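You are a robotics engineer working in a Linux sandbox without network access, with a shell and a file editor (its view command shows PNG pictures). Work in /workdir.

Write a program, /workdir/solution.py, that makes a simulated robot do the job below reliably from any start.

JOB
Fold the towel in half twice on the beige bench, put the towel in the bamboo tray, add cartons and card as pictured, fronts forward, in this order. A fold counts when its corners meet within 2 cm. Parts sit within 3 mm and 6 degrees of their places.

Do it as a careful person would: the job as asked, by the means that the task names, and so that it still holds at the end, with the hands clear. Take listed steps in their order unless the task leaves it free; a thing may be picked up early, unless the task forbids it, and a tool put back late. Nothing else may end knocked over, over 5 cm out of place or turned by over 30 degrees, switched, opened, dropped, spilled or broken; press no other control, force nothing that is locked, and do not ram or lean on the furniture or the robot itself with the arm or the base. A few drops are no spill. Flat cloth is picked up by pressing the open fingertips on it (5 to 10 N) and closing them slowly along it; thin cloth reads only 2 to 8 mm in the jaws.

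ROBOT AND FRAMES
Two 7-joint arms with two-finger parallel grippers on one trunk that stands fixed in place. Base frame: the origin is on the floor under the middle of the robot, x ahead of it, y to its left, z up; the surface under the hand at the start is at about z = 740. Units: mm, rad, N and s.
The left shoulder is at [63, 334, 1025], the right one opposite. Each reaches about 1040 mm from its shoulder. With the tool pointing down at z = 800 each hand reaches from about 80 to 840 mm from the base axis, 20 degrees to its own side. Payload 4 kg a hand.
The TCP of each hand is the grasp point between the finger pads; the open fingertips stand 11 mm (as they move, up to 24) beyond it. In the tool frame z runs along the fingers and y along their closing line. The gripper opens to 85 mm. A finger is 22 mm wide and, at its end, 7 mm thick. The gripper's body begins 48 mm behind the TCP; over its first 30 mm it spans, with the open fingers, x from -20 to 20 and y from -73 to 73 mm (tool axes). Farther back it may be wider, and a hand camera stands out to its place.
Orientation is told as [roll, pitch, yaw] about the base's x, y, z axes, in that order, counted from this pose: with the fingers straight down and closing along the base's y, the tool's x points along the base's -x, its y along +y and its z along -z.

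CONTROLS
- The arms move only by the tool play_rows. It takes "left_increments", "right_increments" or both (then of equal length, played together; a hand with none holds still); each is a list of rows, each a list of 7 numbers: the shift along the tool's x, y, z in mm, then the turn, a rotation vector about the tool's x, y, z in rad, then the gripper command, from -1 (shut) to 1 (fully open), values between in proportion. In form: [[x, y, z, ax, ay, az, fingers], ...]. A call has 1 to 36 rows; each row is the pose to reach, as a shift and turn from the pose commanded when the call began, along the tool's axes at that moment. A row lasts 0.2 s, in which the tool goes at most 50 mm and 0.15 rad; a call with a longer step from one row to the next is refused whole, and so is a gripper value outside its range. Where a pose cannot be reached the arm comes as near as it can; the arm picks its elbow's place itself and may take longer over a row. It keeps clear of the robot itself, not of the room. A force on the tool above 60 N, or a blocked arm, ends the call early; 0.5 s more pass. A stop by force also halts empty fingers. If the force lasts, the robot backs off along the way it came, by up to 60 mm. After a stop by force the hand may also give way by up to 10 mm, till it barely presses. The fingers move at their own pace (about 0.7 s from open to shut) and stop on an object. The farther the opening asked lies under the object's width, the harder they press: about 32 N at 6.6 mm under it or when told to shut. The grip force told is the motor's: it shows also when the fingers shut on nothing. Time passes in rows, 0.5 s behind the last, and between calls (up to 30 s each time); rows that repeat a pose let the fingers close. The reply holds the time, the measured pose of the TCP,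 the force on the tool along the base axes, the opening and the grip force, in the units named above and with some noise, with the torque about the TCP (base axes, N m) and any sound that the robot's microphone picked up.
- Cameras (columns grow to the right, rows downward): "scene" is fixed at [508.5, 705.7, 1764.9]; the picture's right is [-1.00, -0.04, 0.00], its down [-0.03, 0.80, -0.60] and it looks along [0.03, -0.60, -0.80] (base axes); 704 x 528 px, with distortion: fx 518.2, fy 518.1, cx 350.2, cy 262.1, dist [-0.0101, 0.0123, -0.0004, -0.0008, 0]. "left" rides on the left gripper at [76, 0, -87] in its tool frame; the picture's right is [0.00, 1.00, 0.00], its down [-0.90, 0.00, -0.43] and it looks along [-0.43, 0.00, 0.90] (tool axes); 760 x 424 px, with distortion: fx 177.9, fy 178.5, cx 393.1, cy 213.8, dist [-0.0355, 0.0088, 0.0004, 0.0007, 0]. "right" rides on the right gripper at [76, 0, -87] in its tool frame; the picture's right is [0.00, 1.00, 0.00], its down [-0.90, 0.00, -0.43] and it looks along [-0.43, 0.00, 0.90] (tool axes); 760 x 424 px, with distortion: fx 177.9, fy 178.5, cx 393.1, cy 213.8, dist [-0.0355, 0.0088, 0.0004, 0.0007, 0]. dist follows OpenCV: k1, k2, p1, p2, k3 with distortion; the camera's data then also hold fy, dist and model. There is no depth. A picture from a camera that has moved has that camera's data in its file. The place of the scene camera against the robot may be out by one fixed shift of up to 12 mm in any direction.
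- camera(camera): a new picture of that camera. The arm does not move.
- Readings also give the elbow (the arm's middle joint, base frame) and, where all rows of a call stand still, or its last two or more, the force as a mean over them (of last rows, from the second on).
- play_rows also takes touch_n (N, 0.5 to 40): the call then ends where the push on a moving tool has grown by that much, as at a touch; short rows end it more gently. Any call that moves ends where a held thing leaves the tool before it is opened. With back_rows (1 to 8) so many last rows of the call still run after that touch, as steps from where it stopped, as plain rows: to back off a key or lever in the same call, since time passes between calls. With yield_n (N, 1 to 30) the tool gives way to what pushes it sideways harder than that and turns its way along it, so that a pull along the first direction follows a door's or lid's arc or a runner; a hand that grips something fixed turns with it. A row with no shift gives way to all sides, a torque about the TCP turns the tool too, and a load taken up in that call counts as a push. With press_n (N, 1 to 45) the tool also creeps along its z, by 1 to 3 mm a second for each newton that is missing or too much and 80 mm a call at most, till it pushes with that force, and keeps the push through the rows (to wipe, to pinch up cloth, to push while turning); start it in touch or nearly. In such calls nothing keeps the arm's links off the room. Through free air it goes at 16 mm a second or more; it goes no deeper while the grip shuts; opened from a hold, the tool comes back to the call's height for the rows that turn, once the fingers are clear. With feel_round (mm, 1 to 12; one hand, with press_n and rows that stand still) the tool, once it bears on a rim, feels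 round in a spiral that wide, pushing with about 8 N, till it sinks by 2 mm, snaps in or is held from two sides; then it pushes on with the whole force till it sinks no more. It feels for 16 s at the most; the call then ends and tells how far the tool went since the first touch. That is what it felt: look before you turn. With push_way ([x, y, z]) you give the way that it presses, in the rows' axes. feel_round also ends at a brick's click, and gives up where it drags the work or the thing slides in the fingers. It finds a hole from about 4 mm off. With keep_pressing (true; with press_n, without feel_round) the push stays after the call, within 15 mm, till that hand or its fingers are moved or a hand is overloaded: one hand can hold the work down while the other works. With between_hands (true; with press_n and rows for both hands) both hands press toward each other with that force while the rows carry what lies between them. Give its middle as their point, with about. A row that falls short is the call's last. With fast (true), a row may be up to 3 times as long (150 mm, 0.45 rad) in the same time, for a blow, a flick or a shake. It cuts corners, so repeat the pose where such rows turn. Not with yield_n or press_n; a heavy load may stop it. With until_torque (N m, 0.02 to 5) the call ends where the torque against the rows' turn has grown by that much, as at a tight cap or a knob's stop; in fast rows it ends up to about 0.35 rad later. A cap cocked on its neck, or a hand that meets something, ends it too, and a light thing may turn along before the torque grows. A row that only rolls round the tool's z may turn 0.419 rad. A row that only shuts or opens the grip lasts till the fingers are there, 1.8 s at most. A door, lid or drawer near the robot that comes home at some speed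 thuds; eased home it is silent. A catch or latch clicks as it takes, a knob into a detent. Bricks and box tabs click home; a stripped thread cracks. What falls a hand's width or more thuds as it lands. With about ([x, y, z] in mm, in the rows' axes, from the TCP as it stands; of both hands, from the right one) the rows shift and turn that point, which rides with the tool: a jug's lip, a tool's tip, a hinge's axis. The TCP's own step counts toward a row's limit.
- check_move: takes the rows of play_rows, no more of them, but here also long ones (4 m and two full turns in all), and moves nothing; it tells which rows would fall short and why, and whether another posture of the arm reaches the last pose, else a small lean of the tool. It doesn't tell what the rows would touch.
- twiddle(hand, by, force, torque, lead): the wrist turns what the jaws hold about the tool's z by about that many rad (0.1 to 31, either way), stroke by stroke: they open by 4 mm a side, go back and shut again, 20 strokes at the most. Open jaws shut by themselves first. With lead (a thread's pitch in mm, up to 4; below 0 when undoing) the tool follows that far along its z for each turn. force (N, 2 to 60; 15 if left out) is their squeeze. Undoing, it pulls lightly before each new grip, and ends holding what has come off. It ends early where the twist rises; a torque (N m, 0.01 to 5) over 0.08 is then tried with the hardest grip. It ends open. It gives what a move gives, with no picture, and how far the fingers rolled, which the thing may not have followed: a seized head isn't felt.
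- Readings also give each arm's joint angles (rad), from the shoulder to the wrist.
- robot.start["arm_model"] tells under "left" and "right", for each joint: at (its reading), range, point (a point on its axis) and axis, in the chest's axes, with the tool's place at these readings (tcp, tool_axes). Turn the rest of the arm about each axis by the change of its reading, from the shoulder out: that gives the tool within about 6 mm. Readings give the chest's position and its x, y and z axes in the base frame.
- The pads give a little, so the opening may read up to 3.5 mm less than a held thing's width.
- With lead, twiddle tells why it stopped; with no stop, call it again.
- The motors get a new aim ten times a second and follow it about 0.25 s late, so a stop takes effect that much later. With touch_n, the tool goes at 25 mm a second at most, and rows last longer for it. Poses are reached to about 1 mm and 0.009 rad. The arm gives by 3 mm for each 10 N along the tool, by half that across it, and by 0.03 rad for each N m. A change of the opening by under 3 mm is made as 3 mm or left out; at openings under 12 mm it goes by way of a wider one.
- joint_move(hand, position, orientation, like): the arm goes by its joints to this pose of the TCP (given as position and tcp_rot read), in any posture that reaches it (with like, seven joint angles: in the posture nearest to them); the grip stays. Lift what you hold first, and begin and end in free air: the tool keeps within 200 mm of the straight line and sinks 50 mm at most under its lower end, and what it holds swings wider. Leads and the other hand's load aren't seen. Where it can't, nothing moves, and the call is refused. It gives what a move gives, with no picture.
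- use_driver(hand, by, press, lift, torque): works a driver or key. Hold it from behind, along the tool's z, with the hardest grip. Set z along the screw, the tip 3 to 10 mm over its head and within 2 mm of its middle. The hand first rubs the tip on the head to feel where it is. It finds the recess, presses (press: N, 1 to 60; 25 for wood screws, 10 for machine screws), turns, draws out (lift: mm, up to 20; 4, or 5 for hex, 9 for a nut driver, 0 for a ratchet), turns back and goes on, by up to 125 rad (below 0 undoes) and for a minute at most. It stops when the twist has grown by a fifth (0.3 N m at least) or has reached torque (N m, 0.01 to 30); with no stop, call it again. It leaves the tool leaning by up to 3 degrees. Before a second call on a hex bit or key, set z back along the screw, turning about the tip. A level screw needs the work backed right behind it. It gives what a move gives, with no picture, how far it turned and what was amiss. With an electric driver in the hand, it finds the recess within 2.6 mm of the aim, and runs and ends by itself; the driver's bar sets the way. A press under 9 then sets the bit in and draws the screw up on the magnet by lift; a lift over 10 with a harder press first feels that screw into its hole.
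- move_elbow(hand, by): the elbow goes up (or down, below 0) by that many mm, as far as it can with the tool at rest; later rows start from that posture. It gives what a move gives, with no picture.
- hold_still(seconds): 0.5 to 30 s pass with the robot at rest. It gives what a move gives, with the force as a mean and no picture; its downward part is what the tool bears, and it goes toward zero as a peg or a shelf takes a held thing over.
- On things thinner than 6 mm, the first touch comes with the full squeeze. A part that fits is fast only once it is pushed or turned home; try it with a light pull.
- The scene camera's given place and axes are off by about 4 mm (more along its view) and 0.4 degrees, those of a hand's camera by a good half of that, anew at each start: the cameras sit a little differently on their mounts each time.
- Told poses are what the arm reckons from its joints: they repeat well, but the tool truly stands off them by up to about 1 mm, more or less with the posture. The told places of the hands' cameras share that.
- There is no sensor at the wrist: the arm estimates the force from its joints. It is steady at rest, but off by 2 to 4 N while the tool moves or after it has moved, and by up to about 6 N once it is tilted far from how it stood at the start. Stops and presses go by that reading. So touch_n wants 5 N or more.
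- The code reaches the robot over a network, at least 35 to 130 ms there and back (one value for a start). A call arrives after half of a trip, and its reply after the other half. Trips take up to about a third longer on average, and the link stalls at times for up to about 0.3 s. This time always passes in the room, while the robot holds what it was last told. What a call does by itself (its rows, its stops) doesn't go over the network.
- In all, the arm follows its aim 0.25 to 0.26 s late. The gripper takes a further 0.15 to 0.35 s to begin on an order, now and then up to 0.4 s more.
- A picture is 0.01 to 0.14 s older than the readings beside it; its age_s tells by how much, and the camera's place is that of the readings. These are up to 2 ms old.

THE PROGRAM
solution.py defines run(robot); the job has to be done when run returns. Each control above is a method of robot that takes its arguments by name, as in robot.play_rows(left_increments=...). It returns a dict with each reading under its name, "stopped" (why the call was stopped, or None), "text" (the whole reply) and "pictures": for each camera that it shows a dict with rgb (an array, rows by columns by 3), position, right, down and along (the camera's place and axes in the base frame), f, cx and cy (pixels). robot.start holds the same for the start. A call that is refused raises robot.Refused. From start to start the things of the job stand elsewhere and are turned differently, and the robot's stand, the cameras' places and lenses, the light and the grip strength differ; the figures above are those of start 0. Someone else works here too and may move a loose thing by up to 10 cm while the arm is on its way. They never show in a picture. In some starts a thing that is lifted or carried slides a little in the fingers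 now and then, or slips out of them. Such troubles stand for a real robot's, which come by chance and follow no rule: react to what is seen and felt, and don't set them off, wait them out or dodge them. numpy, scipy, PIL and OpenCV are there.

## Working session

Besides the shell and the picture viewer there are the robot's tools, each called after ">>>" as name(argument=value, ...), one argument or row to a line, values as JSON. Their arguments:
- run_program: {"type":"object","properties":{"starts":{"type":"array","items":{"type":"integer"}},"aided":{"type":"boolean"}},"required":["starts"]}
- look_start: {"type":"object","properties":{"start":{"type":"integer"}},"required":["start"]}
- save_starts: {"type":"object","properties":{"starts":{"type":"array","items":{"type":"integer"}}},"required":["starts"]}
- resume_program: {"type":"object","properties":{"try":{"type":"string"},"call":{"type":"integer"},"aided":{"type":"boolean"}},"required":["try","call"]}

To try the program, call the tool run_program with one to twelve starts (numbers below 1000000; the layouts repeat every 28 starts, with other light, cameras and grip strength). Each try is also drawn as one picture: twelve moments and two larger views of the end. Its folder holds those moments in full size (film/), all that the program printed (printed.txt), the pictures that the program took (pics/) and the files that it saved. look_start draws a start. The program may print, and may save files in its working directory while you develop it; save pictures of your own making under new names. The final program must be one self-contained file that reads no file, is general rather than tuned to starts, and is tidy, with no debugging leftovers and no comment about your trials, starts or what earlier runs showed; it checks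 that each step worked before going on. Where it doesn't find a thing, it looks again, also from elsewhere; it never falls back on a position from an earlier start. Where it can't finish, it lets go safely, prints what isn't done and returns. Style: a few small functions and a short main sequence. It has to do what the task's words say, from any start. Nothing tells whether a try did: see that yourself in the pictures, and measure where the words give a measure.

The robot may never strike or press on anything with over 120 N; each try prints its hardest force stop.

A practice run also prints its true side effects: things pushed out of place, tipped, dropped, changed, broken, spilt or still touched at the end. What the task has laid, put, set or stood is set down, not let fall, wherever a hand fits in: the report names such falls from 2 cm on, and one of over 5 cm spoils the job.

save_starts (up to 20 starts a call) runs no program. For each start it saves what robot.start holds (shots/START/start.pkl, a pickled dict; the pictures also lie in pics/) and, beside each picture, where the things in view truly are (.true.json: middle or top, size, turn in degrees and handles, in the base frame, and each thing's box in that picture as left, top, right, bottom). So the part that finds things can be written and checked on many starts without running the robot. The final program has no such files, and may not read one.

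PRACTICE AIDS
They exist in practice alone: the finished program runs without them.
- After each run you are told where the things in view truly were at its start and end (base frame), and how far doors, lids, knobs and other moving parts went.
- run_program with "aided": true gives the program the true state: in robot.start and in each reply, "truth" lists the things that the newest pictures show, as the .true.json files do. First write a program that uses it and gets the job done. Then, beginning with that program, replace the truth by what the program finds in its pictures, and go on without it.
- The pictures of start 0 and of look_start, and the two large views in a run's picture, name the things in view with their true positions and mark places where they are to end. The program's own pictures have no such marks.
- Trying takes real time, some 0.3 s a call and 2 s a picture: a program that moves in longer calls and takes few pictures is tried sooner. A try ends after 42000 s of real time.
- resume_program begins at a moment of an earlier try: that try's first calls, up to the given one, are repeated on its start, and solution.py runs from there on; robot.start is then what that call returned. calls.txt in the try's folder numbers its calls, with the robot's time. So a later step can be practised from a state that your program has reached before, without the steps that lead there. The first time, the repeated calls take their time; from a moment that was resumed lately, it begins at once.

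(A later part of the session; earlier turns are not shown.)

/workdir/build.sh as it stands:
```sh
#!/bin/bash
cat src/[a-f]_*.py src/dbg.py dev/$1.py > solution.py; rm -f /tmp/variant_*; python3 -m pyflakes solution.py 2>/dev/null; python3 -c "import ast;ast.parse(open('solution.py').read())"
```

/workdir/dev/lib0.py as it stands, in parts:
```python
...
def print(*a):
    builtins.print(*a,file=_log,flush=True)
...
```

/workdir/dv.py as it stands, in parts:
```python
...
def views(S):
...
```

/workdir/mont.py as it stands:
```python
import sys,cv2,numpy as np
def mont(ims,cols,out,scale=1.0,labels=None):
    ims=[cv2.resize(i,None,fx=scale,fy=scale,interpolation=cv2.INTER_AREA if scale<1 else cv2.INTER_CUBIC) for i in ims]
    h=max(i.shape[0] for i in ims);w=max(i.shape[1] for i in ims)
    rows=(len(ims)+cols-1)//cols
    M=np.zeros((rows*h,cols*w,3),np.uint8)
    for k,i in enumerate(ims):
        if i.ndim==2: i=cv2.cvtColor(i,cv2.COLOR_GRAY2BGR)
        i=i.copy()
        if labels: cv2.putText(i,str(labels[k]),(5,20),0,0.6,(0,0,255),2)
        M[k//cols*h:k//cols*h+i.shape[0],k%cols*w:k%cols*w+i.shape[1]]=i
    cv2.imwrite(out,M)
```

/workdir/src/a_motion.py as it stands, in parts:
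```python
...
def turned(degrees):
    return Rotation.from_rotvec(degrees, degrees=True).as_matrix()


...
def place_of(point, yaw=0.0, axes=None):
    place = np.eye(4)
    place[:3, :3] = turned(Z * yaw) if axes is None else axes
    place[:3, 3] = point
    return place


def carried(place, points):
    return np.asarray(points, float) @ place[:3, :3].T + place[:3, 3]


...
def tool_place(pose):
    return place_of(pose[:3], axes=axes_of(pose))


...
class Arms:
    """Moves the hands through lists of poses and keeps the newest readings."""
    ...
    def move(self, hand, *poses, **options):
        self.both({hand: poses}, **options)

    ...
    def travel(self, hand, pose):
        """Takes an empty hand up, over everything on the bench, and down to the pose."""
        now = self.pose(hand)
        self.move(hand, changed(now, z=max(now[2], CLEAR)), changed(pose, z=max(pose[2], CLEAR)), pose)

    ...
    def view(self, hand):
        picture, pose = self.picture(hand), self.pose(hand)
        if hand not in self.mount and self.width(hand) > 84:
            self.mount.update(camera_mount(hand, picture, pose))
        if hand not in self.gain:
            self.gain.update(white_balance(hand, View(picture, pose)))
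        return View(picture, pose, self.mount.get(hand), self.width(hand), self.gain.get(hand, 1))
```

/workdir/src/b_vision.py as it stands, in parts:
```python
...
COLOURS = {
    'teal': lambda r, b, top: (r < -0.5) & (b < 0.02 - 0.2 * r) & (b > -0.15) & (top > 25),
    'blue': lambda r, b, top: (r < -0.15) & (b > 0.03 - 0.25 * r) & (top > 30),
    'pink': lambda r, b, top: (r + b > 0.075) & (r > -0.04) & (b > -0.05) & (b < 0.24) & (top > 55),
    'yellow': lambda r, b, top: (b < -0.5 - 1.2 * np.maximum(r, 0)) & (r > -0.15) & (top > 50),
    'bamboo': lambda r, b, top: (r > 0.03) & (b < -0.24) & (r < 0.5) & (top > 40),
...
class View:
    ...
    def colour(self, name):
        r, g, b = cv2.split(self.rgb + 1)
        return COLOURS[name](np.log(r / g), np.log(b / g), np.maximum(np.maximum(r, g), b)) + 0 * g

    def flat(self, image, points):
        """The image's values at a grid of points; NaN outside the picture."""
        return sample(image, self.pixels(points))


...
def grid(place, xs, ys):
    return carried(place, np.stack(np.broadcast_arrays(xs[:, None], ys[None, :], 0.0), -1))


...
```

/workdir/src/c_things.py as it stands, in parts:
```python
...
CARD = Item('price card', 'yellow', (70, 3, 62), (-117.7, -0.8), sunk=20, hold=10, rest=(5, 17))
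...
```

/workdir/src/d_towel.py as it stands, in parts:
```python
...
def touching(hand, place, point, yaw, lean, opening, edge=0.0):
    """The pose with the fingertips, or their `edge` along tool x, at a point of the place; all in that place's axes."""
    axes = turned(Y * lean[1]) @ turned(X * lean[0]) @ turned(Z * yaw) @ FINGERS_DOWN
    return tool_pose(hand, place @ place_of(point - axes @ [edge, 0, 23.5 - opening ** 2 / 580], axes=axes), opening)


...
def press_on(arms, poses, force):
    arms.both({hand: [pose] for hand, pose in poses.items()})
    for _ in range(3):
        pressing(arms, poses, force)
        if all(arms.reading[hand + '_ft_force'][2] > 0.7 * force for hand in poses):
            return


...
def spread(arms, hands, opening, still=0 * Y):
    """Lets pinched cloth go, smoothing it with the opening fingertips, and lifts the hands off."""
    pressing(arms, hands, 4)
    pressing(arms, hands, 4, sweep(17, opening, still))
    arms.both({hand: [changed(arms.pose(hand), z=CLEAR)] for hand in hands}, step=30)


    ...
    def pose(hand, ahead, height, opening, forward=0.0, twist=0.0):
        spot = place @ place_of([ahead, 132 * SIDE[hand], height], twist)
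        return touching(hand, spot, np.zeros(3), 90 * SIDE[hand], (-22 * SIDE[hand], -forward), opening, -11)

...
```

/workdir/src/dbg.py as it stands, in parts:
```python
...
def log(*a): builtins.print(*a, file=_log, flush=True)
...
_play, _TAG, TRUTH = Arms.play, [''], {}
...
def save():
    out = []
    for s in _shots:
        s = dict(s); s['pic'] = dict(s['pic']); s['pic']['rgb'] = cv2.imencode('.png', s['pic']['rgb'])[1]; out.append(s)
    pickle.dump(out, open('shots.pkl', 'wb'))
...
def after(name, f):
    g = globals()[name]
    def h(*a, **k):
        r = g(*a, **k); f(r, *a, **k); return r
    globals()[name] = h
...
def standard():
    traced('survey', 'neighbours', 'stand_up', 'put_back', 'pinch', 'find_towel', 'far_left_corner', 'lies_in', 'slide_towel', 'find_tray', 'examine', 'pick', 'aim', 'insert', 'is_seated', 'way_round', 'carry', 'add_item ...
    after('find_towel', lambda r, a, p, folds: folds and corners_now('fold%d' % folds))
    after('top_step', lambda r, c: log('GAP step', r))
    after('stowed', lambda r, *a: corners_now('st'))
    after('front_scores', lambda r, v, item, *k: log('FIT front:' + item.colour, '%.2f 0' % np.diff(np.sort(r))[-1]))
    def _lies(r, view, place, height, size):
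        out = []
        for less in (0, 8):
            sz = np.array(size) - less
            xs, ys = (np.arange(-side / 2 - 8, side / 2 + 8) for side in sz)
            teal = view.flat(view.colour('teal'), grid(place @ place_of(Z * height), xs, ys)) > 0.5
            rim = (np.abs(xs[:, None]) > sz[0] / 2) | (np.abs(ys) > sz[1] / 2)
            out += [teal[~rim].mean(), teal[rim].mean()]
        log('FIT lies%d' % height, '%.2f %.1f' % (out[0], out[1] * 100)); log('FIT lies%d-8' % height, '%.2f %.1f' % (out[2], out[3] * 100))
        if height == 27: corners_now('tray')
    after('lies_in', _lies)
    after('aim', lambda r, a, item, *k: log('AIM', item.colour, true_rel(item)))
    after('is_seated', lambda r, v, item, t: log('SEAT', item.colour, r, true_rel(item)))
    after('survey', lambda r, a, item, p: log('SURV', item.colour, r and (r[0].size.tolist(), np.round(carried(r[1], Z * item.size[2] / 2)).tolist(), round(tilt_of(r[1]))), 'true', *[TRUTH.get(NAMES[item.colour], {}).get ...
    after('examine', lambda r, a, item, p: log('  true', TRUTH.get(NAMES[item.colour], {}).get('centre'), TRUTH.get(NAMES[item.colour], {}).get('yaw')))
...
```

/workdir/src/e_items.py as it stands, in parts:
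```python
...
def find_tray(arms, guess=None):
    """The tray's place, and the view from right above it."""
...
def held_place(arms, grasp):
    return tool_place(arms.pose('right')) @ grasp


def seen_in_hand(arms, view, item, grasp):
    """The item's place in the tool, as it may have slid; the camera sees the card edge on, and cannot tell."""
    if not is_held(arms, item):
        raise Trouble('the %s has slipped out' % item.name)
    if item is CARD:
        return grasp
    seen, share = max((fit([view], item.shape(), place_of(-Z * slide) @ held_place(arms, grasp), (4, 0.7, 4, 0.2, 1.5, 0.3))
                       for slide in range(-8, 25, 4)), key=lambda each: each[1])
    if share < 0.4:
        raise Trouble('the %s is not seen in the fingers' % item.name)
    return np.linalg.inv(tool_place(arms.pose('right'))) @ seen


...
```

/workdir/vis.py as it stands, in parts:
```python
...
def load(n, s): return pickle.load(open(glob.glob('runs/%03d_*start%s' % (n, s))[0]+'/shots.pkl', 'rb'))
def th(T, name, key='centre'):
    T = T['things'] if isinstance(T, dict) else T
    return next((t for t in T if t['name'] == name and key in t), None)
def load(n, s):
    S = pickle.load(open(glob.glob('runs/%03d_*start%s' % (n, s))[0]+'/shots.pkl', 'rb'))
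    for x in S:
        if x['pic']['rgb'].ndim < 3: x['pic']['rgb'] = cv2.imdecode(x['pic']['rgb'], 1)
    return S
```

View /workdir/v/a.png

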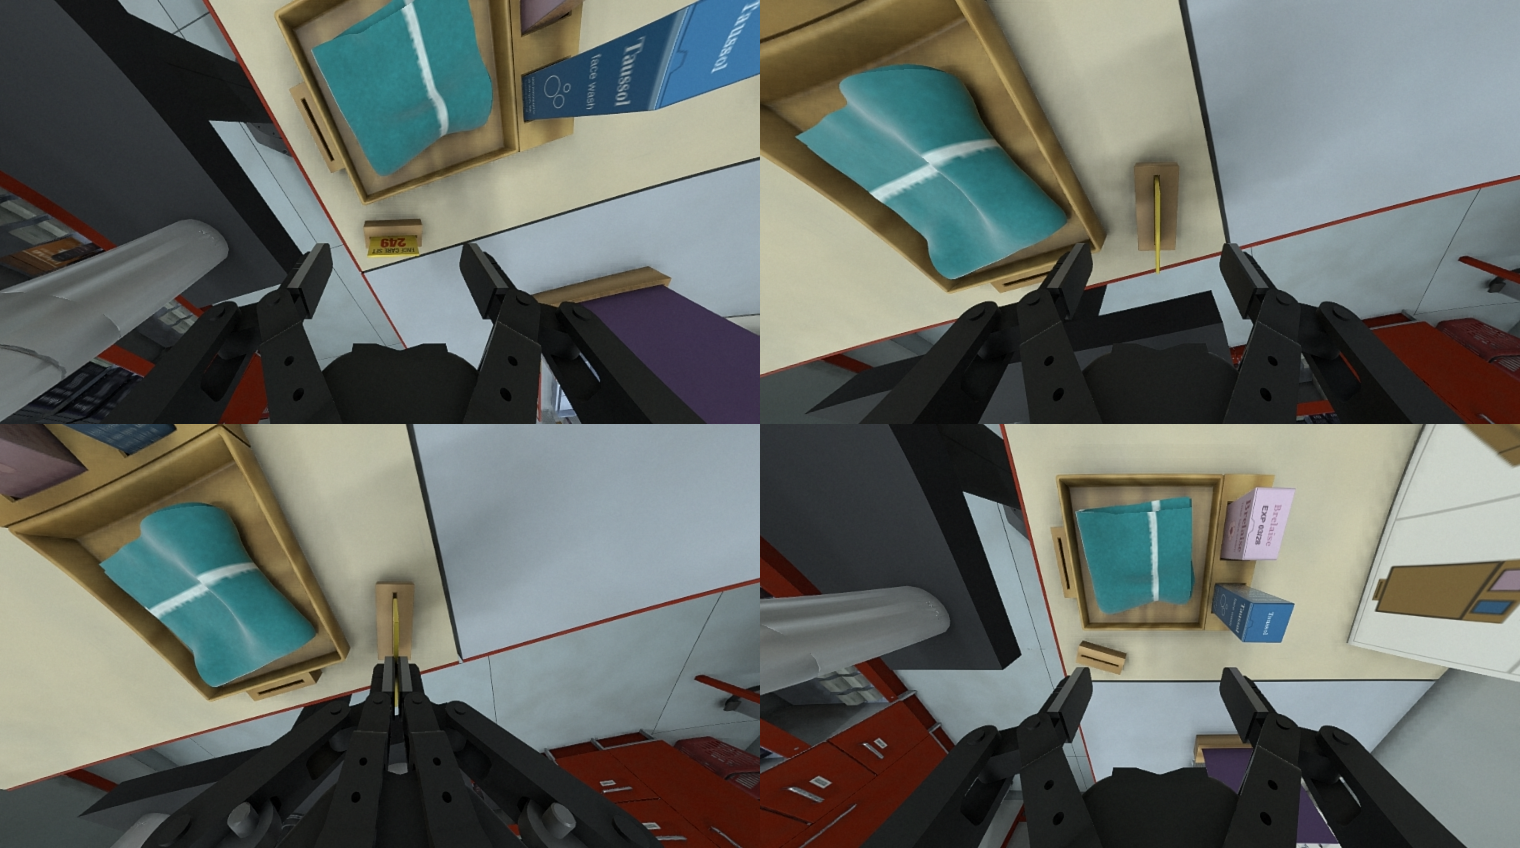

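```bash
cd /workdir; for d in runs/0{2,3,4}*; do [ -f $d/log.txt ] || continue; grep -q "add_item" $d/log.txt || continue; echo $d; done | cut -c6-8 | uniq -c | tr '\n' ' '; echo; grep -E "left the tool|has slid|slipped" runs/0{2,3,4}*/log.txt | grep -v "^runs/0\(3[4-9]\|45\)" | cut -c1-200 | sed -E 's/ e=\[[^]]*\]//' | head -70; ./build.sh full
```

```text
     12 027      12 033       1 038       1 039       8 040      12 041       8 045      12 047      12 048 
runs/021_start15/log.txt:  [154] l [588,16,781,180,20,0] F=[0.1,-0.2,0.0] w=0.0 ff=16.3 q7=-0.7 q3=0.1 [] stopped in row 7 (left hand): the held thing left the tool; the
runs/021_start15/log.txt:! NOT DONE stopped in row 7 (left hand): the held thing left the tool; the commanded pose is now the measured one
runs/022_start0/log.txt:  [146] r [550,209,792,-169,1,-6] F=[1.2,-0.7,-1.0] w=8.0 ff=20.6 q7=-0.4 q3=1.2 [] stopped in row 6 (right hand): the held thing left the t
runs/022_start0/log.txt:! NOT DONE stopped in row 6 (right hand): the held thing left the tool; the commanded pose is now the measured one
runs/033_start562/log.txt:  [150] r [710,-300,941,-90,0,0] F=[-1.0,0.9,0.2] w=38.9 ff=0.1 q7=1.5 q3=-0.0 [] stopped in row 14 (right hand): the held thing left the tool; th
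runs/033_start562/log.txt:! carry stopped in row 14 (right hand): the held thing left the tool; the commanded pose is now the measured one
runs/033_start568/log.txt:  [164] r [708,-233,874,-96,0,0] F=[0.5,-0.4,1.1] w=35.6 ff=0.1 q7=0.9 q3=-1.0 [] stopped in row 7 (right hand): the held thing left the to
runs/033_start568/log.txt:! carry stopped in row 7 (right hand): the held thing left the tool; the commanded pose is now the measured one
runs/040_start577/log.txt:  [259] r [539,61,921,-160,0,0] F=[-0.3,0.5,0.8] w=38.8 ff=0.0 q7=-0.7 q3=-0.8 [] stopped in row 5 (right hand): the held thing left the tool; 
runs/040_start577/log.txt:! carry stopped in row 5 (right hand): the held thing left the tool; the commanded pose is now the measured one
runs/041_start562/log.txt:  [178] r [597,-431,877,-210,0,0] F=[-0.1,-0.1,0.7] w=36.0 ff=0.0 q7=-0.1 q3=0.5 [] stopped in row 5 (right hand): the held thing left the tool
runs/041_start562/log.txt:! carry stopped in row 5 (right hand): the held thing left the tool; the commanded pose is now the measured one
runs/041_start566/log.txt:  [153] r [700,-367,877,-73,0,0] F=[1.2,0.0,0.3] w=35.9 ff=0.1 q7=2.0 q3=0.1 [] stopped in row 5 (right hand): the held thing left the tool; the
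runs/041_start566/log.txt:! carry stopped in row 5 (right hand): the held thing left the tool; the commanded pose is now the measured one
runs/041_start587/log.txt:  [126] r [556,-252,920,-77,0,0] F=[-1.0,0.9,-0.6] w=38.9 ff=0.0 q7=1.4 q3=-0.5 [] stopped in row 5 (right hand): the held thing left the tool; 
runs/041_start587/log.txt:! carry stopped in row 5 (right hand): the held thing left the tool; the commanded pose is now the measured one
runs/043_start599/log.txt:  [31] l [516,199,787,63,-19,10] F=[-0.6,-1.7,-2.5] w=0.0 ff=0.0 q7=2.5 q3=0.3 | r [520,-62,786,-117,20,-10] e=[-1.0,-0.4,-4.8,-0.2,-0.2,0.4] F
runs/047_start640/log.txt:  [226] r [418,-362,864,-198,0,0] F=[0.4,-0.8,-1.3] w=0.0 ff=20.9 q7=0.0 q3=0.4 [] stopped in row 5 (right hand): the held thing left the tool;
runs/047_start640/log.txt:! carry stopped in row 5 (right hand): the held thing left the tool; the commanded pose is now the measured one
runs/047_start643/log.txt:! carry the blue carton has slid in the fingers
runs/048_start651/log.txt:  [174] r [472,-424,877,-136,0,0] F=[-0.6,-0.3,-1.2] w=35.6 ff=0.0 q7=1.3 q3=0.5 [] stopped in row 5 (right hand): the held thing left the too
runs/048_start651/log.txt:! carry stopped in row 5 (right hand): the held thing left the tool; the commanded pose is now the measured one
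runs/048_start653/log.txt:! carry the blue carton has slid in the fingers
```

>>> run_program(
  starts=[1011],
  aided=true,
)

```text
start 1011: the program ran to its end; ended at 246 s after 136 calls; force stops 0; side effects: none; picture: runs/052_start1011/film.png
truly, at the start (base frame, mm): towel middle [526.0, 126.0, 743.0], its own corners [[339.0, 245.0, 745.0], [405.0, -61.0, 743.0], [715.0, 8.0, 743.0], [647.0, 314.0, 743.0]], 100% lying open; beige bench top [715.0, -30.0, 740.0], turned -90.0 degrees; bamboo tray top [473.0, -252.0, 745.0], turned -90.0 degrees; price card middle [387.0, -425.0, 776.0], turned 162.0 degrees; small cream carton middle [663.0, -412.0, 785.0], turned 87.0 degrees; large wash carton middle [511.0, -424.0, 807.0], turned 144.0 degrees; header card middle [715.0, -689.0, 841.0], turned 0.0 degrees; price card rest middle [387.0, -425.0, 751.0], turned 162.0 degrees; lane divider middle [715.0, -730.0, 798.0], turned 0.0 degrees; card rest middle [715.0, -710.0, 755.0], turned 0.0 degrees; bamboo tray middle [494.0, -252.0, 755.0], turned -90.0 degrees; new bud box middle [630.0, -835.0, 778.0], turned -86.0 degrees; new bud box middle [718.0, -835.0, 778.0], turned 93.0 degrees
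truly, at the end (base frame, mm): towel middle [471.0, -252.0, 759.0], its own corners [[541.0, -178.0, 748.0], [546.0, -186.0, 767.0], [543.0, -173.0, 759.0], [548.0, -176.0, 753.0]], 24% lying open; beige bench top [715.0, -30.0, 740.0], turned -90.0 degrees; bamboo tray top [473.0, -252.0, 745.0], turned -90.0 degrees; price card middle [355.0, -252.0, 777.0], turned -90.0 degrees; small cream carton middle [610.0, -209.0, 791.0], turned -90.0 degrees; large wash carton middle [609.0, -301.0, 813.0], turned -90.0 degrees; price card rest middle [388.0, -424.0, 751.0], turned 161.0 degrees; bamboo tray middle [494.0, -252.0, 755.0], turned -90.0 degrees; header card middle [715.0, -689.0, 841.0], turned 0.0 degrees
```

```bash
cd /workdir; cat > solution.py <<'E'
def run(robot):
    print('\n'.join(l for l in robot.start['text'].split('\n') if not l.startswith(('left', 'chest'))))
    T = robot.camera(camera='right').get('truth')
    T = T.get('things', T) if isinstance(T, dict) else T
    print([t for t in T if t['name'] == 'price card'])
E
```

```text
(no output)
```

>>> resume_program(
  try="051_start1011",
  call=119,
  aided=true,
)

```text
start 1011: the program ran to its end; ended at 222 s after 1 calls; force stops 0; side effects: towel card is still touched; picture: runs/053_start1011/film.png
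truly, at the start (base frame, mm): towel middle [526.0, 126.0, 743.0], its own corners [[339.0, 245.0, 745.0], [405.0, -61.0, 743.0], [715.0, 8.0, 743.0], [647.0, 314.0, 743.0]], 100% lying open; beige bench top [715.0, -30.0, 740.0], turned -90.0 degrees; bamboo tray top [473.0, -252.0, 745.0], turned -90.0 degrees; price card middle [387.0, -425.0, 776.0], turned 162.0 degrees; small cream carton middle [663.0, -412.0, 785.0], turned 87.0 degrees; large wash carton middle [511.0, -424.0, 807.0], turned 144.0 degrees; header card middle [715.0, -689.0, 841.0], turned 0.0 degrees; price card rest middle [387.0, -425.0, 751.0], turned 162.0 degrees; lane divider middle [715.0, -730.0, 798.0], turned 0.0 degrees; card rest middle [715.0, -710.0, 755.0], turned 0.0 degrees; bamboo tray middle [494.0, -252.0, 755.0], turned -90.0 degrees; new bud box middle [630.0, -835.0, 778.0], turned -86.0 degrees; new bud box middle [718.0, -835.0, 778.0], turned 93.0 degrees
truly, at the end (base frame, mm): towel middle [472.0, -250.0, 760.0], its own corners [[540.0, -174.0, 748.0], [541.0, -181.0, 767.0], [538.0, -168.0, 759.0], [542.0, -168.0, 753.0]], 23% lying open; beige bench top [715.0, -30.0, 740.0], turned -90.0 degrees; bamboo tray top [473.0, -252.0, 745.0], turned -90.0 degrees; price card middle [388.0, -425.0, 815.0], turned 161.0 degrees; small cream carton middle [610.0, -210.0, 791.0], turned -90.0 degrees; large wash carton middle [609.0, -302.0, 813.0], turned -90.0 degrees; price card rest middle [387.0, -425.0, 751.0], turned 161.0 degrees; bamboo tray middle [493.0, -252.0, 755.0], turned -90.0 degrees; header card middle [715.0, -689.0, 841.0], turned 0.0 degrees; card rest middle [715.0, -710.0, 755.0], turned 0.0 degrees
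taken
[{'name': 'price card', 'centre': [388.0, -425.0, 815.0], 'size': [70.0, 3.0, 62.0], 'yaw': 161.0, 'tilt': 0, 'foot_top_z': [784.0, 846.0]}]
```

>>> resume_program(
  try="051_start1011",
  call=120,
  aided=true,
)

```text
start 1011: the program ran to its end; ended at 226 s after 1 calls; force stops 0; side effects: towel card is still touched; picture: runs/054_start1011/film.png
truly, at the start (base frame, mm): towel middle [526.0, 126.0, 743.0], its own corners [[339.0, 245.0, 745.0], [405.0, -61.0, 743.0], [715.0, 8.0, 743.0], [647.0, 314.0, 743.0]], 100% lying open; beige bench top [715.0, -30.0, 740.0], turned -90.0 degrees; bamboo tray top [473.0, -252.0, 745.0], turned -90.0 degrees; price card middle [387.0, -425.0, 776.0], turned 162.0 degrees; small cream carton middle [663.0, -412.0, 785.0], turned 87.0 degrees; large wash carton middle [511.0, -424.0, 807.0], turned 144.0 degrees; header card middle [715.0, -689.0, 841.0], turned 0.0 degrees; price card rest middle [387.0, -425.0, 751.0], turned 162.0 degrees; lane divider middle [715.0, -730.0, 798.0], turned 0.0 degrees; card rest middle [715.0, -710.0, 755.0], turned 0.0 degrees; bamboo tray middle [494.0, -252.0, 755.0], turned -90.0 degrees; new bud box middle [630.0, -835.0, 778.0], turned -86.0 degrees; new bud box middle [718.0, -835.0, 778.0], turned 93.0 degrees
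truly, at the end (base frame, mm): towel middle [472.0, -250.0, 760.0], its own corners [[540.0, -174.0, 748.0], [541.0, -181.0, 767.0], [538.0, -168.0, 759.0], [542.0, -168.0, 753.0]], 23% lying open; beige bench top [715.0, -30.0, 740.0], turned -90.0 degrees; bamboo tray top [473.0, -252.0, 745.0], turned -90.0 degrees; price card middle [354.0, -250.0, 814.0], turned -90.0 degrees; small cream carton middle [610.0, -210.0, 791.0], turned -90.0 degrees; large wash carton middle [609.0, -302.0, 813.0], turned -90.0 degrees; bamboo tray middle [493.0, -252.0, 755.0], turned -90.0 degrees; price card rest middle [387.0, -425.0, 751.0], turned 161.0 degrees
clock: 226.0
right_position: [353.7, -250.8, 864.2]
right_tcp_rot: [-0.005, 0.003, -1.573]
right_ft_force: [0.7, -1.6, -0.4]
right_wrist_torque: [0.06, -0.22, -0.13]
right_gripper_width: 2.8
right_finger_force: 19.6
right_joint angles: [0.236, 0.291, -0.023, 2.222, 0.003, 0.632, 1.311]
right_elbow: [179.1, -306.9, 1428.1]
right joints allow a turn about the tool's z of: [5.934, -3.316]
[{'name': 'price card', 'centre': [354.0, -249.0, 814.0], 'size': [70.0, 3.0, 62.0], 'yaw': -90.0, 'tilt': 0, 'foot_top_z': [783.0, 845.0]}]
```

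```bash
cd /workdir; cat dv.py; cat > t_card.py <<'E'
from dv import *
import glob,pickle,os
from multiprocessing import Pool
def one(d):
    n=int(d.split('/')[1][:3]); s=d.split('start')[1]; S=load(n,s); views(S); C=[]
    for k,x in enumerate(S):
        t=th(x['truth'],'price card')
        if x['cam']=='right' and 1.5<x['width']['right']<4.5 and t and x['tag'].split(':')[1] in('carry','aim','insert'):
            T=tool_place(x['pose']['right']); c=carried(np.linalg.inv(T),t['centre'])
            im=x['v'].flat(x['v'].rgb,grid(T@place_of([-35,0,0],axes=turned(-Y*90)),np.arange(-25,45,1.),np.arange(-6,6.1,1.)))
            C.append((n,s,k,x['tag'][5:],c,t.get('tilt'),im,x['pose']['right']))
    return C
def cases():
    if not os.path.exists('v/card.pkl'):
        pickle.dump(sum(Pool(6).map(one,sorted(sum([glob.glob('runs/%03d_*'%n) for n in (33,40,41,45,47,48,52)],[]))),[]),open('v/card.pkl','wb'))
    return pickle.load(open('v/card.pkl','rb'))
if __name__=='__main__':
    C=cases(); print(len(C)); C.sort(key=lambda c:-c[4][2])
    for c in C[:14]+C[-3:]: print(c[:4],c[4].round(1),c[5],c[7].round())
    ims=[np.pad(np.nan_to_num(c[6][...,::-1]).astype('u1'),((0,0),(0,1),(0,0))) for c in C[:20]+C[20::max(1,len(C)//64)][:64]]
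    cv2.imwrite('v/a.png',cv2.resize(np.vstack([np.hstack(ims[:42]),np.hstack(ims[42:84])]),None,fx=2.6,fy=2.6,interpolation=cv2.INTER_NEAREST))
E
python3 t_card.py
```

```text
import glob as _g
exec(''.join(open(f).read() for f in sorted(_g.glob('src/[a-f]_*.py'))))
from vis import load, th
from mont import mont
np.set_printoptions(precision=2,suppress=True,linewidth=200)
def views(S):
    M={};G={}
    for x in S:
        h=x['cam']
        if h=='scene': x['v']=View(x['pic']); continue
        if h not in M and x['width'][h]>84: M.update(camera_mount(h,x['pic'],x['pose'][h]))
        if h not in G: G.update(white_balance(h,View(x['pic'],x['pose'][h])))
        x['v']=View(x['pic'],x['pose'][h],M.get(h),x['width'][h],G.get(h,1))
    return M
def note(*a): pass
def draw(v,shape,pl,crop=None,sc=3,reach=2.5):
    uv=np.vstack([v.pixels(carried(pl,p[1])) for p in shape])
    x0,y0=np.maximum(uv.min(0)-12,0).astype(int); x1,y1=(uv.max(0)+12).astype(int)
    if crop: x0,y0,x1,y1=crop
    im=cv2.resize(np.nan_to_num(v.rgb[y0:y1,x0:x1,::-1]).astype('u1'),None,fx=sc,fy=sc,interpolation=cv2.INTER_CUBIC).copy()
    for part in shape:
        m,n,aim,st,_=edge_marks(v,part,pl,reach); uv=v.pixels(carried(pl,m))
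        for q,w,k in zip(uv,aim,st):
            cv2.circle(im,tuple(((q-[x0,y0]+.5)*sc).astype(int)),1,(0,0,255),-1)
            if k>0: cv2.circle(im,tuple(((w-[x0,y0]+.5)*sc).astype(int)),1,(0,255,0),-1)
    return im
354
(41, '566', 40, 'aim') [-1.1 -0.5 34.2] 1 [ 405. -202.  844.  -90.   -0.   -0.    0.]
(41, '566', 41, 'insert') [-0.7 -0.5 33.7] 1 [ 405. -202.  811.  -90.   -0.   -0.    0.]
(41, '566', 39, 'aim') [-1.   0.3 31.6] 1 [ 406. -201.  843.  -90.    0.    0.    0.]
(47, '630', 40, 'aim') [ 1.1 -0.1 29.1] 0 [ 504. -153.  842.  -90.    0.    0.    0.]
(47, '630', 38, 'insert') [ 1.5 -0.3 29. ] 0 [ 504. -148.  824.  -90.    0.    0.    0.]
(47, '630', 35, 'insert') [ 1.6  0.  28.9] 1 [ 505. -152.  822.  -90.   -0.   -0.    0.]
(47, '630', 41, 'insert') [ 1.3  0.2 28.8] 0 [ 505. -153.  806.  -90.    0.    0.    0.]
(47, '630', 36, 'aim') [ 1.   0.  28.7] 1 [ 504. -151.  844.  -90.    0.   -0.    0.]
(47, '630', 39, 'aim') [ 1.5  0.3 28.6] 0 [ 505. -150.  842.  -90.    0.   -0.    0.]
(47, '630', 37, 'aim') [ 0.8  0.1 28.4] 1 [ 505. -149.  841.  -90.    0.    0.    0.]
(52, '1011', 35, 'aim') [ 0.2  0.5 28.2] 0 [ 354. -251.  843.  -90.    0.    0.    0.]
(52, '1011', 34, 'aim') [-0.2  0.4 28. ] 0 [ 354. -251.  865.  -90.   -0.   -0.    0.]
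(52, '1011', 38, 'insert') [-0.2  0.3 27.7] 0 [ 355. -252.  805.  -90.    0.    0.    0.]
(52, '1011', 36, 'aim') [-0.3  0.5 27.6] 0 [ 356. -252.  844.  -90.    0.    0.    0.]
(33, '564', 54, 'aim') [ 3.1  0.8 19.4] 2 [ 353. -196.  842.  -90.   -0.   -0.    0.]
(33, '564', 57, 'aim') [ 3.2  0.3 19.4] 5 [ 353. -203.  842.  -90.    0.    0.    0.]
(33, '564', 55, 'insert') [ 2.6  0.3 19.3] 5 [ 354. -197.  813.  -90.   -0.    0.    0.]
```

View /workdir/v/a.png

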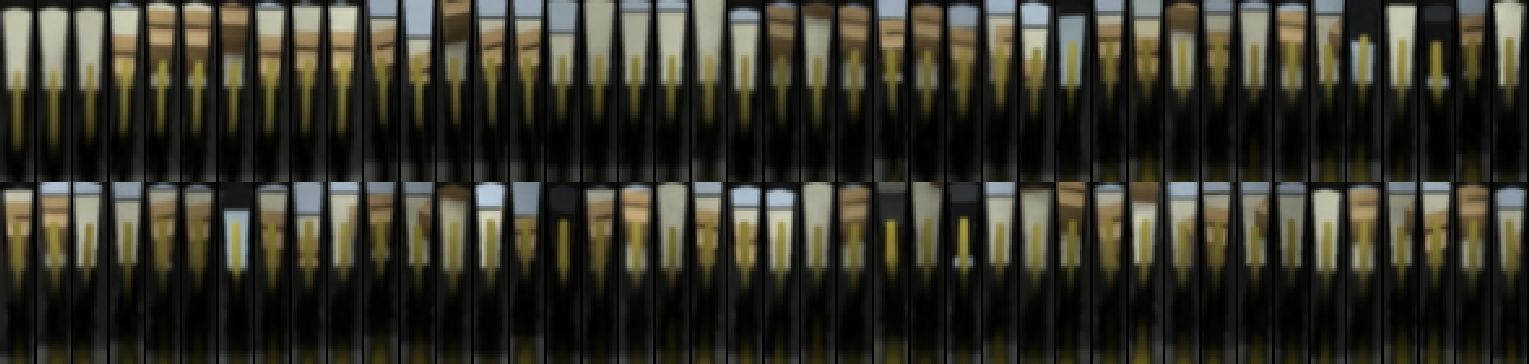

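```bash
cd /workdir; cat > t_card2.py <<'E'
from t_card import *
C=cases(); T=np.array([c[4][2]-21 for c in C]); tilt=np.array([c[5] for c in C])
def col(im):
    r,g,b=cv2.split(im+1); return COLOURS['yellow'](np.log(r/g),np.log(b/g),np.maximum(np.maximum(r,g),b))
def m1(im): return np.argmax(col(im)[:,3:10].any(1))-15
def m2(im,th=.2):
    r,g,b=cv2.split(im); y=((2*g-r-b)/(2*g+30))[:,4:9].max(1); return np.argmax(y>th)-15
def m3(im,k=.6):
    r,g,b=cv2.split(im); y=((2*g-r-b)/(2*g+30))[:,4:9].max(1); return np.argmax(y>k*y.max())-15
def m4(im,k=.7):
    r,g,b=cv2.split(im); y=((2.5*g-1.5*r-b)/(2*g+30))[:,4:9].max(1); return np.argmax(y>k*y.max())-15
for name,f in (('m1',m1),('m2',m2),('m2 .17',lambda i:m2(i,.17)),('m3',m3),('m3 .75',lambda i:m3(i,.75)),('m4',m4),('m4 .55',lambda i:m4(i,.55))):
    M=np.array([f(c[6]) for c in C]); print(name,np.percentile(M-T,[0,1,5,25,50,75,95,99,100]).round(1),[(int(t),int(m)) for t,m in zip(T,M) if t>6][:14])
E
python3 t_card2.py
```

```text
m1 [-2.9 -1.8 -1.  -0.   0.9  1.8  3.   3.6  4.2] [(10, 12), (13, 15), (12, 14), (6, 8), (7, 8), (7, 9), (7, 9), (8, 8), (7, 9), (8, 9), (7, 9), (6, 8), (6, 7), (6, 7)]
m2 [-27.7 -20.9  -0.3   0.9   1.8   2.8   6.8  50.9  55.2] [(10, -15), (13, 22), (12, -15), (6, -15), (7, 10), (7, 10), (7, 10), (8, 10), (7, 10), (8, 10), (7, 10), (6, -15), (6, 9), (6, 9)]
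m2 .17 [-2.2 -1.8 -0.8  0.2  1.   1.8  3.2  3.6  4.2] [(10, 12), (13, 15), (12, 14), (6, 8), (7, 9), (7, 9), (7, 9), (8, 9), (7, 9), (8, 9), (7, 9), (6, 8), (6, 7), (6, 7)]
m3 [-2.6 -2.1 -1.4 -0.3  0.2  1.1  2.6  3.3  3.7] [(10, 10), (13, 13), (12, 12), (6, 6), (7, 8), (7, 8), (7, 9), (8, 8), (7, 8), (8, 8), (7, 8), (6, 6), (6, 6), (6, 6)]
m3 .75 [-1.8 -1.3 -0.4  0.4  0.9  1.8  3.4  3.8  4.7] [(10, 11), (13, 14), (12, 13), (6, 7), (7, 9), (7, 9), (7, 9), (8, 8), (7, 9), (8, 9), (7, 9), (6, 7), (6, 7), (6, 7)]
m4 [-2.2 -1.9 -0.8  0.2  0.9  1.4  3.2  3.7  4.7] [(10, 10), (13, 13), (12, 13), (6, 7), (7, 9), (7, 9), (7, 9), (8, 8), (7, 9), (8, 9), (7, 9), (6, 7), (6, 7), (6, 7)]
m4 .55 [-14.8  -2.4  -1.4  -0.4   0.1   1.1   2.4   3.3   3.7] [(10, 10), (13, 12), (12, 12), (6, 6), (7, 8), (7, 9), (7, 9), (8, 8), (7, 8), (8, 9), (7, 8), (6, 6), (6, 6), (6, 6)]
```

```bash
cd /workdir; python3 - <<'E'
p='src/e_items.py'; s=open(p).read()
s=s.replace('''    """The item's place in the tool, as it may have slid; the camera sees the card edge on, and cannot tell."""
''','''    """The item's place in the tool, as it may have slid."""
''').replace('''    if item is CARD:
        return grasp
''','''    if item is CARD:
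        return grasp @ place_of(-Z * card_slide(view, held_place(arms, grasp)))
''').replace('''def seen_in_hand''','''def card_slide(view, place):
    """How far the held card has slid down. It is seen edge on between the fingers, where its far top corner tells."""
    downward = place @ place_of(CARD.size * [0.5, 0, 1], axes=turned(Y * 90))
    yellow = (view.flat(view.colour('yellow'), grid(downward, np.arange(-9, 40), np.arange(-3, 4))) > 0.5).any(axis=1)
    return np.argmax(yellow) - 10 if yellow.any() else 0


def seen_in_hand''')
open(p,'w').write(s)
p='src/dbg.py'; s=open(p).read()
s=s.replace("    after('stowed'","    after('card_slide', lambda r, v, p: log('CARD slide', r, 'true', np.round(carried(p, Z * 31)[2] - TRUTH.get('price card', {}).get('centre', [0, 0, 0])[2])))\n    after('stowed'")
open(p,'w').write(s)
E
grep -h "GAP tray" runs/04[0-9]*/log.txt runs/05*/log.txt | awk '{print $NF}' | sort -n | uniq -c | tr '\n' ';'; echo; grep -h "GAP fold2" runs/04[5-9]*/log.txt | awk '{print $NF}' | sort -n | uniq -c | tr '\n' ';'; echo
python3 - <<'E'
import cv2,glob,json,numpy as np
ims=[]
for d in sorted(glob.glob('runs/051*')):
    f=sorted(glob.glob(d+'/pics/*_right.png'))[-1 if '1011' not in d else -7]
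    im=cv2.imread(f); ims.append(im[20:230,270:530])
cv2.imwrite('v/a.png',np.vstack([np.hstack(ims[:6]),np.hstack(ims[6:])]))
E
```

```text
      2 776.0;      1 777.0;      3 778.0;     14 779.0;     19 780.0;     21 781.0;     14 782.0;      7 783.0;      4 784.0;      4 785.0;      2 786.0;      2 787.0;      4 788.0;      3 789.0;      4 790.0;      1 791.0;      2 793.0;
      3 772.0;     11 773.0;      9 774.0;      3 775.0;      9 776.0;      4 777.0;      1 778.0;      2 779.0;      4 780.0;      5 781.0;      4 782.0;      4 783.0;      2 784.0;      3 785.0;      1 787.0;      1 788.0;
```

View /workdir/v/a.png

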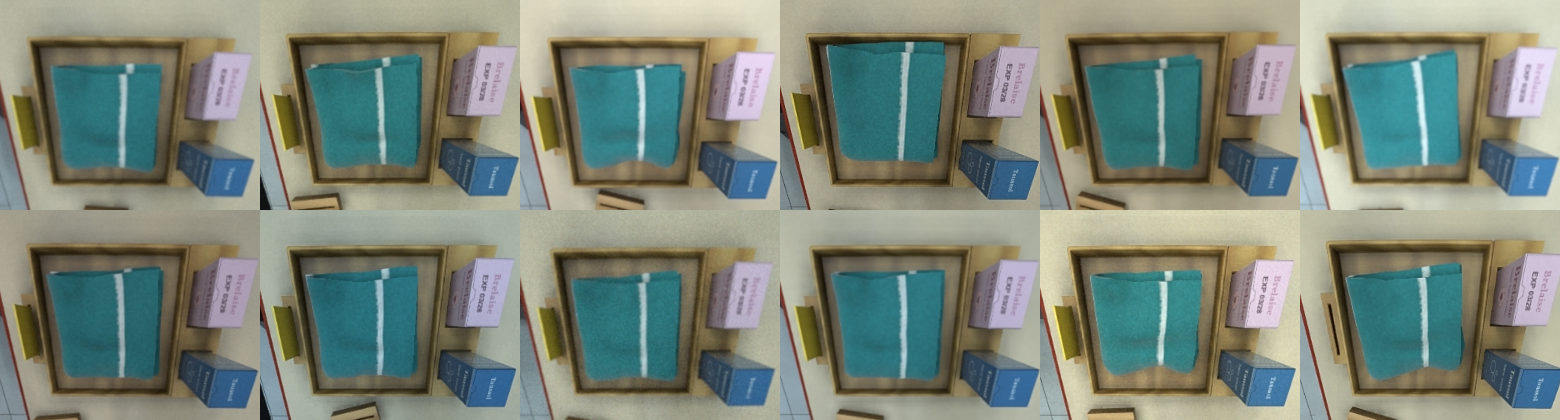

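```bash
cd /workdir; for s in 1002 1010 1011; do echo $s; awk '$1>40 && $1<72' runs/051_start$s/calls.txt | awk '{printf "%s:%s:%s ", $1,$2,substr($4,1,1)}'; echo; done; grep -B12 -A3 "GAP tray" runs/052*/log.txt | cut -c1-200; grep -n "" runs/052*/log.txt | sed -n '/pinch = True/,/GAP tray/p' | tail -22 | cut -c1-170
```

```text
1002
41:83.8:p 42:85.4:p 43:88.2:p 44:89.7:p 45:93.3:p 46:93.3:c 47:97.0:p 48:100.2:p 49:101.1:p 50:101.9:j 51:105.4:p 52:105.5:c 53:106.8:p 54:111.9:p 55:111.9:c 56:112.9:p 57:115.4:p 58:117.0:p 59:120.3:p 60:121.3:p 61:125.4:p 62:125.5:c 63:129.1:p 64:130.7:p 65:134.0:p 66:135.5:p 67:139.1:p 68:139.1:c 69:140.6:p 70:142.8:j 71:144.0:p 
1010
41:94.1:p 42:95.1:p 43:98.7:p 44:98.7:c 45:102.4:p 46:105.6:p 47:106.6:p 48:107.4:j 49:111.0:p 50:111.0:c 51:112.3:p 52:117.2:p 53:117.3:c 54:118.4:p 55:119.9:p 56:122.2:p 57:125.4:p 58:126.4:p 59:132.0:p 60:132.1:c 61:135.8:p 62:137.3:p 63:140.7:p 64:142.5:p 65:146.1:p 66:146.2:c 67:148.8:p 68:151.7:j 69:152.8:p 70:152.9:c 71:155.2:p 
1011
41:97.5:j 42:101.4:p 43:101.5:c 44:102.8:p 45:107.3:p 46:107.4:c 47:108.5:p 48:110.1:p 49:113.5:p 50:114.5:p 51:119.8:p 52:119.9:c 53:123.6:p 54:125.2:p 55:128.7:p 56:130.4:p 57:134.1:p 58:134.2:c 59:135.9:p 60:138.2:j 61:139.4:p 62:139.5:c 63:141.6:p 64:141.7:c 65:146.7:p 66:146.8:c 67:148.1:p 68:151.3:p 69:153.1:p 70:154.8:p 71:154.9:c 
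FIT tray_in:trail_in 0.75 1.7
  [125] r [472,-273,786,-180,0,0] e=[-0.3,-0.2,1.3,-0.3,0.2,-0.2] F=[-0.4,0.5,1.3] w=17.2 ff=18.3 q7=0.2 q3=0.3 []  
  [126] r [472,-273,784,-180,0,0] e=[0.4,0.1,-2.1,-0.0,-0.1,-0.0] F=[-0.9,-0.8,4.2] w=17.2 ff=18.1 q7=0.2 q3=0.3 ['press_n', 'push_way']  
  [130] r [473,-299,775,-180,0,0] e=[-0.1,-0.0,-9.1,-0.1,0.3,-0.0] F=[0.0,1.8,3.2] w=71.2 ff=1.1 q7=0.2 q3=0.3 ['press_n', 'push_way']  
  [132] r [473,-298,915,-180,0,0] e=[0.5,1.0,0.0,0.1,-0.4,0.1] F=[0.4,0.3,-0.8] w=70.8 ff=0.1 q7=0.1 q3=0.4 []  
  [136] r [492,-311,970,-90,0,0] e=[0.1,-0.1,-0.6,0.1,0.2,0.0] F=[-0.5,0.2,-0.2] w=85.2 ff=0.0 q7=1.5 q3=0.0 []  
  pic 12 right view:lookout
FIT tray_in:find_tray 0.90 0.5
> find_tray = (<471.8,-250.5,740.6|-0.1>,)
> lies_in = True
FIT lies27 0.47 0.0
FIT lies27-8 0.51 0.0
GAP tray 13 rel [[0, 0, 8], [5, -8, 27], [2, 5, 19], [7, 2, 13]] top 783.0
  [138] l [400,540,1040,90,-40,0] e=[0.0,-0.5,0.4,-0.1,0.0,-0.0] F=[-1.8,-0.9,0.7] w=84.8 ff=0.1 q7=2.5 q3=0.0 []  
GAP st 13 rel [[0, 0, 8], [5, -8, 27], [2, 5, 19], [7, 2, 13]] top 783.0
GAP step 13
69:FIT lies18-8 0.67 0.0
70:  [107] r [446,209,785,-180,0,0] e=[0.1,0.0,-0.2,-0.1,-0.2,0.1] F=[-0.7,-0.5,0.2] w=63.2 ff=0.1 q7=-0.8 q3=0.4 []  
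71:  [109] r [447,212,768,-180,0,0] e=[0.5,2.5,-16.4,0.1,0.6,-0.3] F=[-1.6,-0.1,11.0] w=63.2 ff=3.2 q7=-0.8 q3=0.4 ['press_n', 'push_way']  
72:  [111] r [447,214,766,-180,1,0] e=[0.5,2.0,-2.2,0.2,0.8,-0.1] F=[-0.6,0.1,15.4] w=64.8 ff=7.2 q7=-0.8 q3=0.4 ['press_n', 'push_way']  
73:  [115] r [450,235,774,-180,1,0] e=[2.3,-1.8,7.9,-0.1,-0.3,-0.1] F=[2.5,-2.7,19.0] w=18.0 ff=23.8 q7=-0.8 q3=0.4 ['press_n', 'push_way']  
74:  [116] r [446,233,780,-180,0,0] e=[-3.4,-1.8,-15.6,-0.0,-0.9,0.6] F=[1.6,0.3,-0.2] w=17.2 ff=18.9 q7=-0.8 q3=0.4 []  
75:> pinch = True
76:  [121] r [472,-82,837,-180,0,0] e=[-0.1,-0.1,0.3,0.3,-0.0,0.2] F=[-0.4,0.8,-2.6] w=17.2 ff=19.3 q7=-0.3 q3=0.4 []  
77:  pic 11 right view:trail_in
78:FIT tray_in:trail_in 0.75 1.7
79:  [125] r [472,-273,786,-180,0,0] e=[-0.3,-0.2,1.3,-0.3,0.2,-0.2] F=[-0.4,0.5,1.3] w=17.2 ff=18.3 q7=0.2 q3=0.3 []  
80:  [126] r [472,-273,784,-180,0,0] e=[0.4,0.1,-2.1,-0.0,-0.1,-0.0] F=[-0.9,-0.8,4.2] w=17.2 ff=18.1 q7=0.2 q3=0.3 ['press_n', 'push_way']  
81:  [130] r [473,-299,775,-180,0,0] e=[-0.1,-0.0,-9.1,-0.1,0.3,-0.0] F=[0.0,1.8,3.2] w=71.2 ff=1.1 q7=0.2 q3=0.3 ['press_n', 'push_way']  
82:  [132] r [473,-298,915,-180,0,0] e=[0.5,1.0,0.0,0.1,-0.4,0.1] F=[0.4,0.3,-0.8] w=70.8 ff=0.1 q7=0.1 q3=0.4 []  
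83:  [136] r [492,-311,970,-90,0,0] e=[0.1,-0.1,-0.6,0.1,0.2,0.0] F=[-0.5,0.2,-0.2] w=85.2 ff=0.0 q7=1.5 q3=0.0 []  
84:  pic 12 right view:lookout
85:FIT tray_in:find_tray 0.90 0.5
86:> find_tray = (<471.8,-250.5,740.6|-0.1>,)
87:> lies_in = True
88:FIT lies27 0.47 0.0
89:FIT lies27-8 0.51 0.0
90:GAP tray 13 rel [[0, 0, 8], [5, -8, 27], [2, 5, 19], [7, 2, 13]] top 783.0
```

```bash
cd /workdir; cat > dev/m1.py <<'E'
def report(a, tag):
    tray, view = find_tray(a, place_of([*TRAY0[:2], 740.]))
    T = TRUTH['towel']; O = np.array(T['own_corners'], float)
    print(tag, 'top', T['top_z'], 'gap %.0f' % max(np.linalg.norm(p[:2] - q[:2]) for p in O for q in O), (O[1:, :2] - O[0, :2]).astype(int).tolist(), 'mid', (np.array(T['centre'])[:2] - tray[:2, 3]).round(), T.get('size'))
    return tray
def run(robot):
    global TRAY0
    a = Arms(robot); a.opening['right'] = 0
    TRAY0 = a.pose('right')[:3] + [0, 21, 0]
    try:
        spread(a, ['right'], 70, Y)
        tray = report(a, 'base')
        def over(h, o): return touching('right', tray, np.array([0, -28, h]), -90, (0, 0), o)
        a.travel('right', over(70, 30))
        press_on(a, {'right': over(45, 30)}, 10)
        a.move('right', over(100, 30))
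        report(a, 'pat')
    finally: save()
E
./build.sh m1
```

```text
(no output)
```

>>> resume_program(
  try="051_start1011",
  call=53,
  aided=true,
)

```text
start 1011: the program ran to its end; ended at 146 s after 13 calls; force stops 0; side effects: none; picture: runs/055_start1011/film.png
truly, at the start (base frame, mm): towel middle [526.0, 126.0, 743.0], its own corners [[339.0, 245.0, 745.0], [405.0, -61.0, 743.0], [715.0, 8.0, 743.0], [647.0, 314.0, 743.0]], 100% lying open; beige bench top [715.0, -30.0, 740.0], turned -90.0 degrees; bamboo tray top [473.0, -252.0, 745.0], turned -90.0 degrees; price card middle [387.0, -425.0, 776.0], turned 162.0 degrees; small cream carton middle [663.0, -412.0, 785.0], turned 87.0 degrees; large wash carton middle [511.0, -424.0, 807.0], turned 144.0 degrees; header card middle [715.0, -689.0, 841.0], turned 0.0 degrees; price card rest middle [387.0, -425.0, 751.0], turned 162.0 degrees; lane divider middle [715.0, -730.0, 798.0], turned 0.0 degrees; card rest middle [715.0, -710.0, 755.0], turned 0.0 degrees; bamboo tray middle [494.0, -252.0, 755.0], turned -90.0 degrees; new bud box middle [630.0, -835.0, 778.0], turned -86.0 degrees; new bud box middle [718.0, -835.0, 778.0], turned 93.0 degrees
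truly, at the end (base frame, mm): towel middle [472.0, -251.0, 757.0], its own corners [[540.0, -173.0, 748.0], [542.0, -180.0, 766.0], [539.0, -167.0, 759.0], [543.0, -168.0, 753.0]], 25% lying open; beige bench top [715.0, -30.0, 740.0], turned -90.0 degrees; bamboo tray top [473.0, -252.0, 745.0], turned -90.0 degrees; price card middle [387.0, -425.0, 776.0], turned 162.0 degrees; small cream carton middle [663.0, -412.0, 785.0], turned 87.0 degrees; large wash carton middle [511.0, -424.0, 807.0], turned 144.0 degrees; bamboo tray middle [494.0, -252.0, 755.0], turned -90.0 degrees; price card rest middle [387.0, -425.0, 751.0], turned 162.0 degrees
base top 786.0 gap 13 [[1, -6], [-2, 7], [2, 6]] mid [0. 0.] None
pat top 780.0 gap 13 [[2, -7], [-1, 6], [3, 5]] mid [-0. -1.] None
```

>>> resume_program(
  try="051_start1010",
  call=61,
  aided=true,
)

```text
start 1010: the program ran to its end; ended at 157 s after 13 calls; force stops 0; side effects: none; picture: runs/056_start1010/film.png
truly, at the start (base frame, mm): towel middle [651.0, 139.0, 743.0], its own corners [[453.0, 240.0, 745.0], [549.0, -59.0, 743.0], [851.0, 41.0, 743.0], [753.0, 338.0, 743.0]], 100% lying open; beige bench top [815.0, -30.0, 740.0], turned -90.0 degrees; bamboo tray top [573.0, -252.0, 745.0], turned -90.0 degrees; price card middle [493.0, -417.0, 776.0], turned -179.0 degrees; small cream carton middle [596.0, -431.0, 785.0], turned 150.0 degrees; large wash carton middle [499.0, -487.0, 807.0], turned -133.0 degrees; price card rest middle [493.0, -417.0, 751.0], turned -179.0 degrees; bamboo tray middle [594.0, -252.0, 755.0], turned -90.0 degrees
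truly, at the end (base frame, mm): towel middle [572.0, -251.0, 757.0], its own corners [[641.0, -175.0, 748.0], [648.0, -185.0, 767.0], [647.0, -171.0, 759.0], [650.0, -173.0, 753.0]], 26% lying open; beige bench top [815.0, -30.0, 740.0], turned -90.0 degrees; bamboo tray top [573.0, -252.0, 745.0], turned -90.0 degrees; price card middle [493.0, -417.0, 776.0], turned -179.0 degrees; small cream carton middle [596.0, -431.0, 785.0], turned 150.0 degrees; large wash carton middle [499.0, -487.0, 807.0], turned -133.0 degrees; bamboo tray middle [594.0, -252.0, 755.0], turned -90.0 degrees; price card rest middle [493.0, -417.0, 751.0], turned -179.0 degrees
base top 789.0 gap 14 [[7, -9], [5, 5], [8, 2]] mid [-1.  3.] None
pat top 781.0 gap 14 [[7, -10], [6, 4], [9, 2]] mid [-1. -1.] None
```

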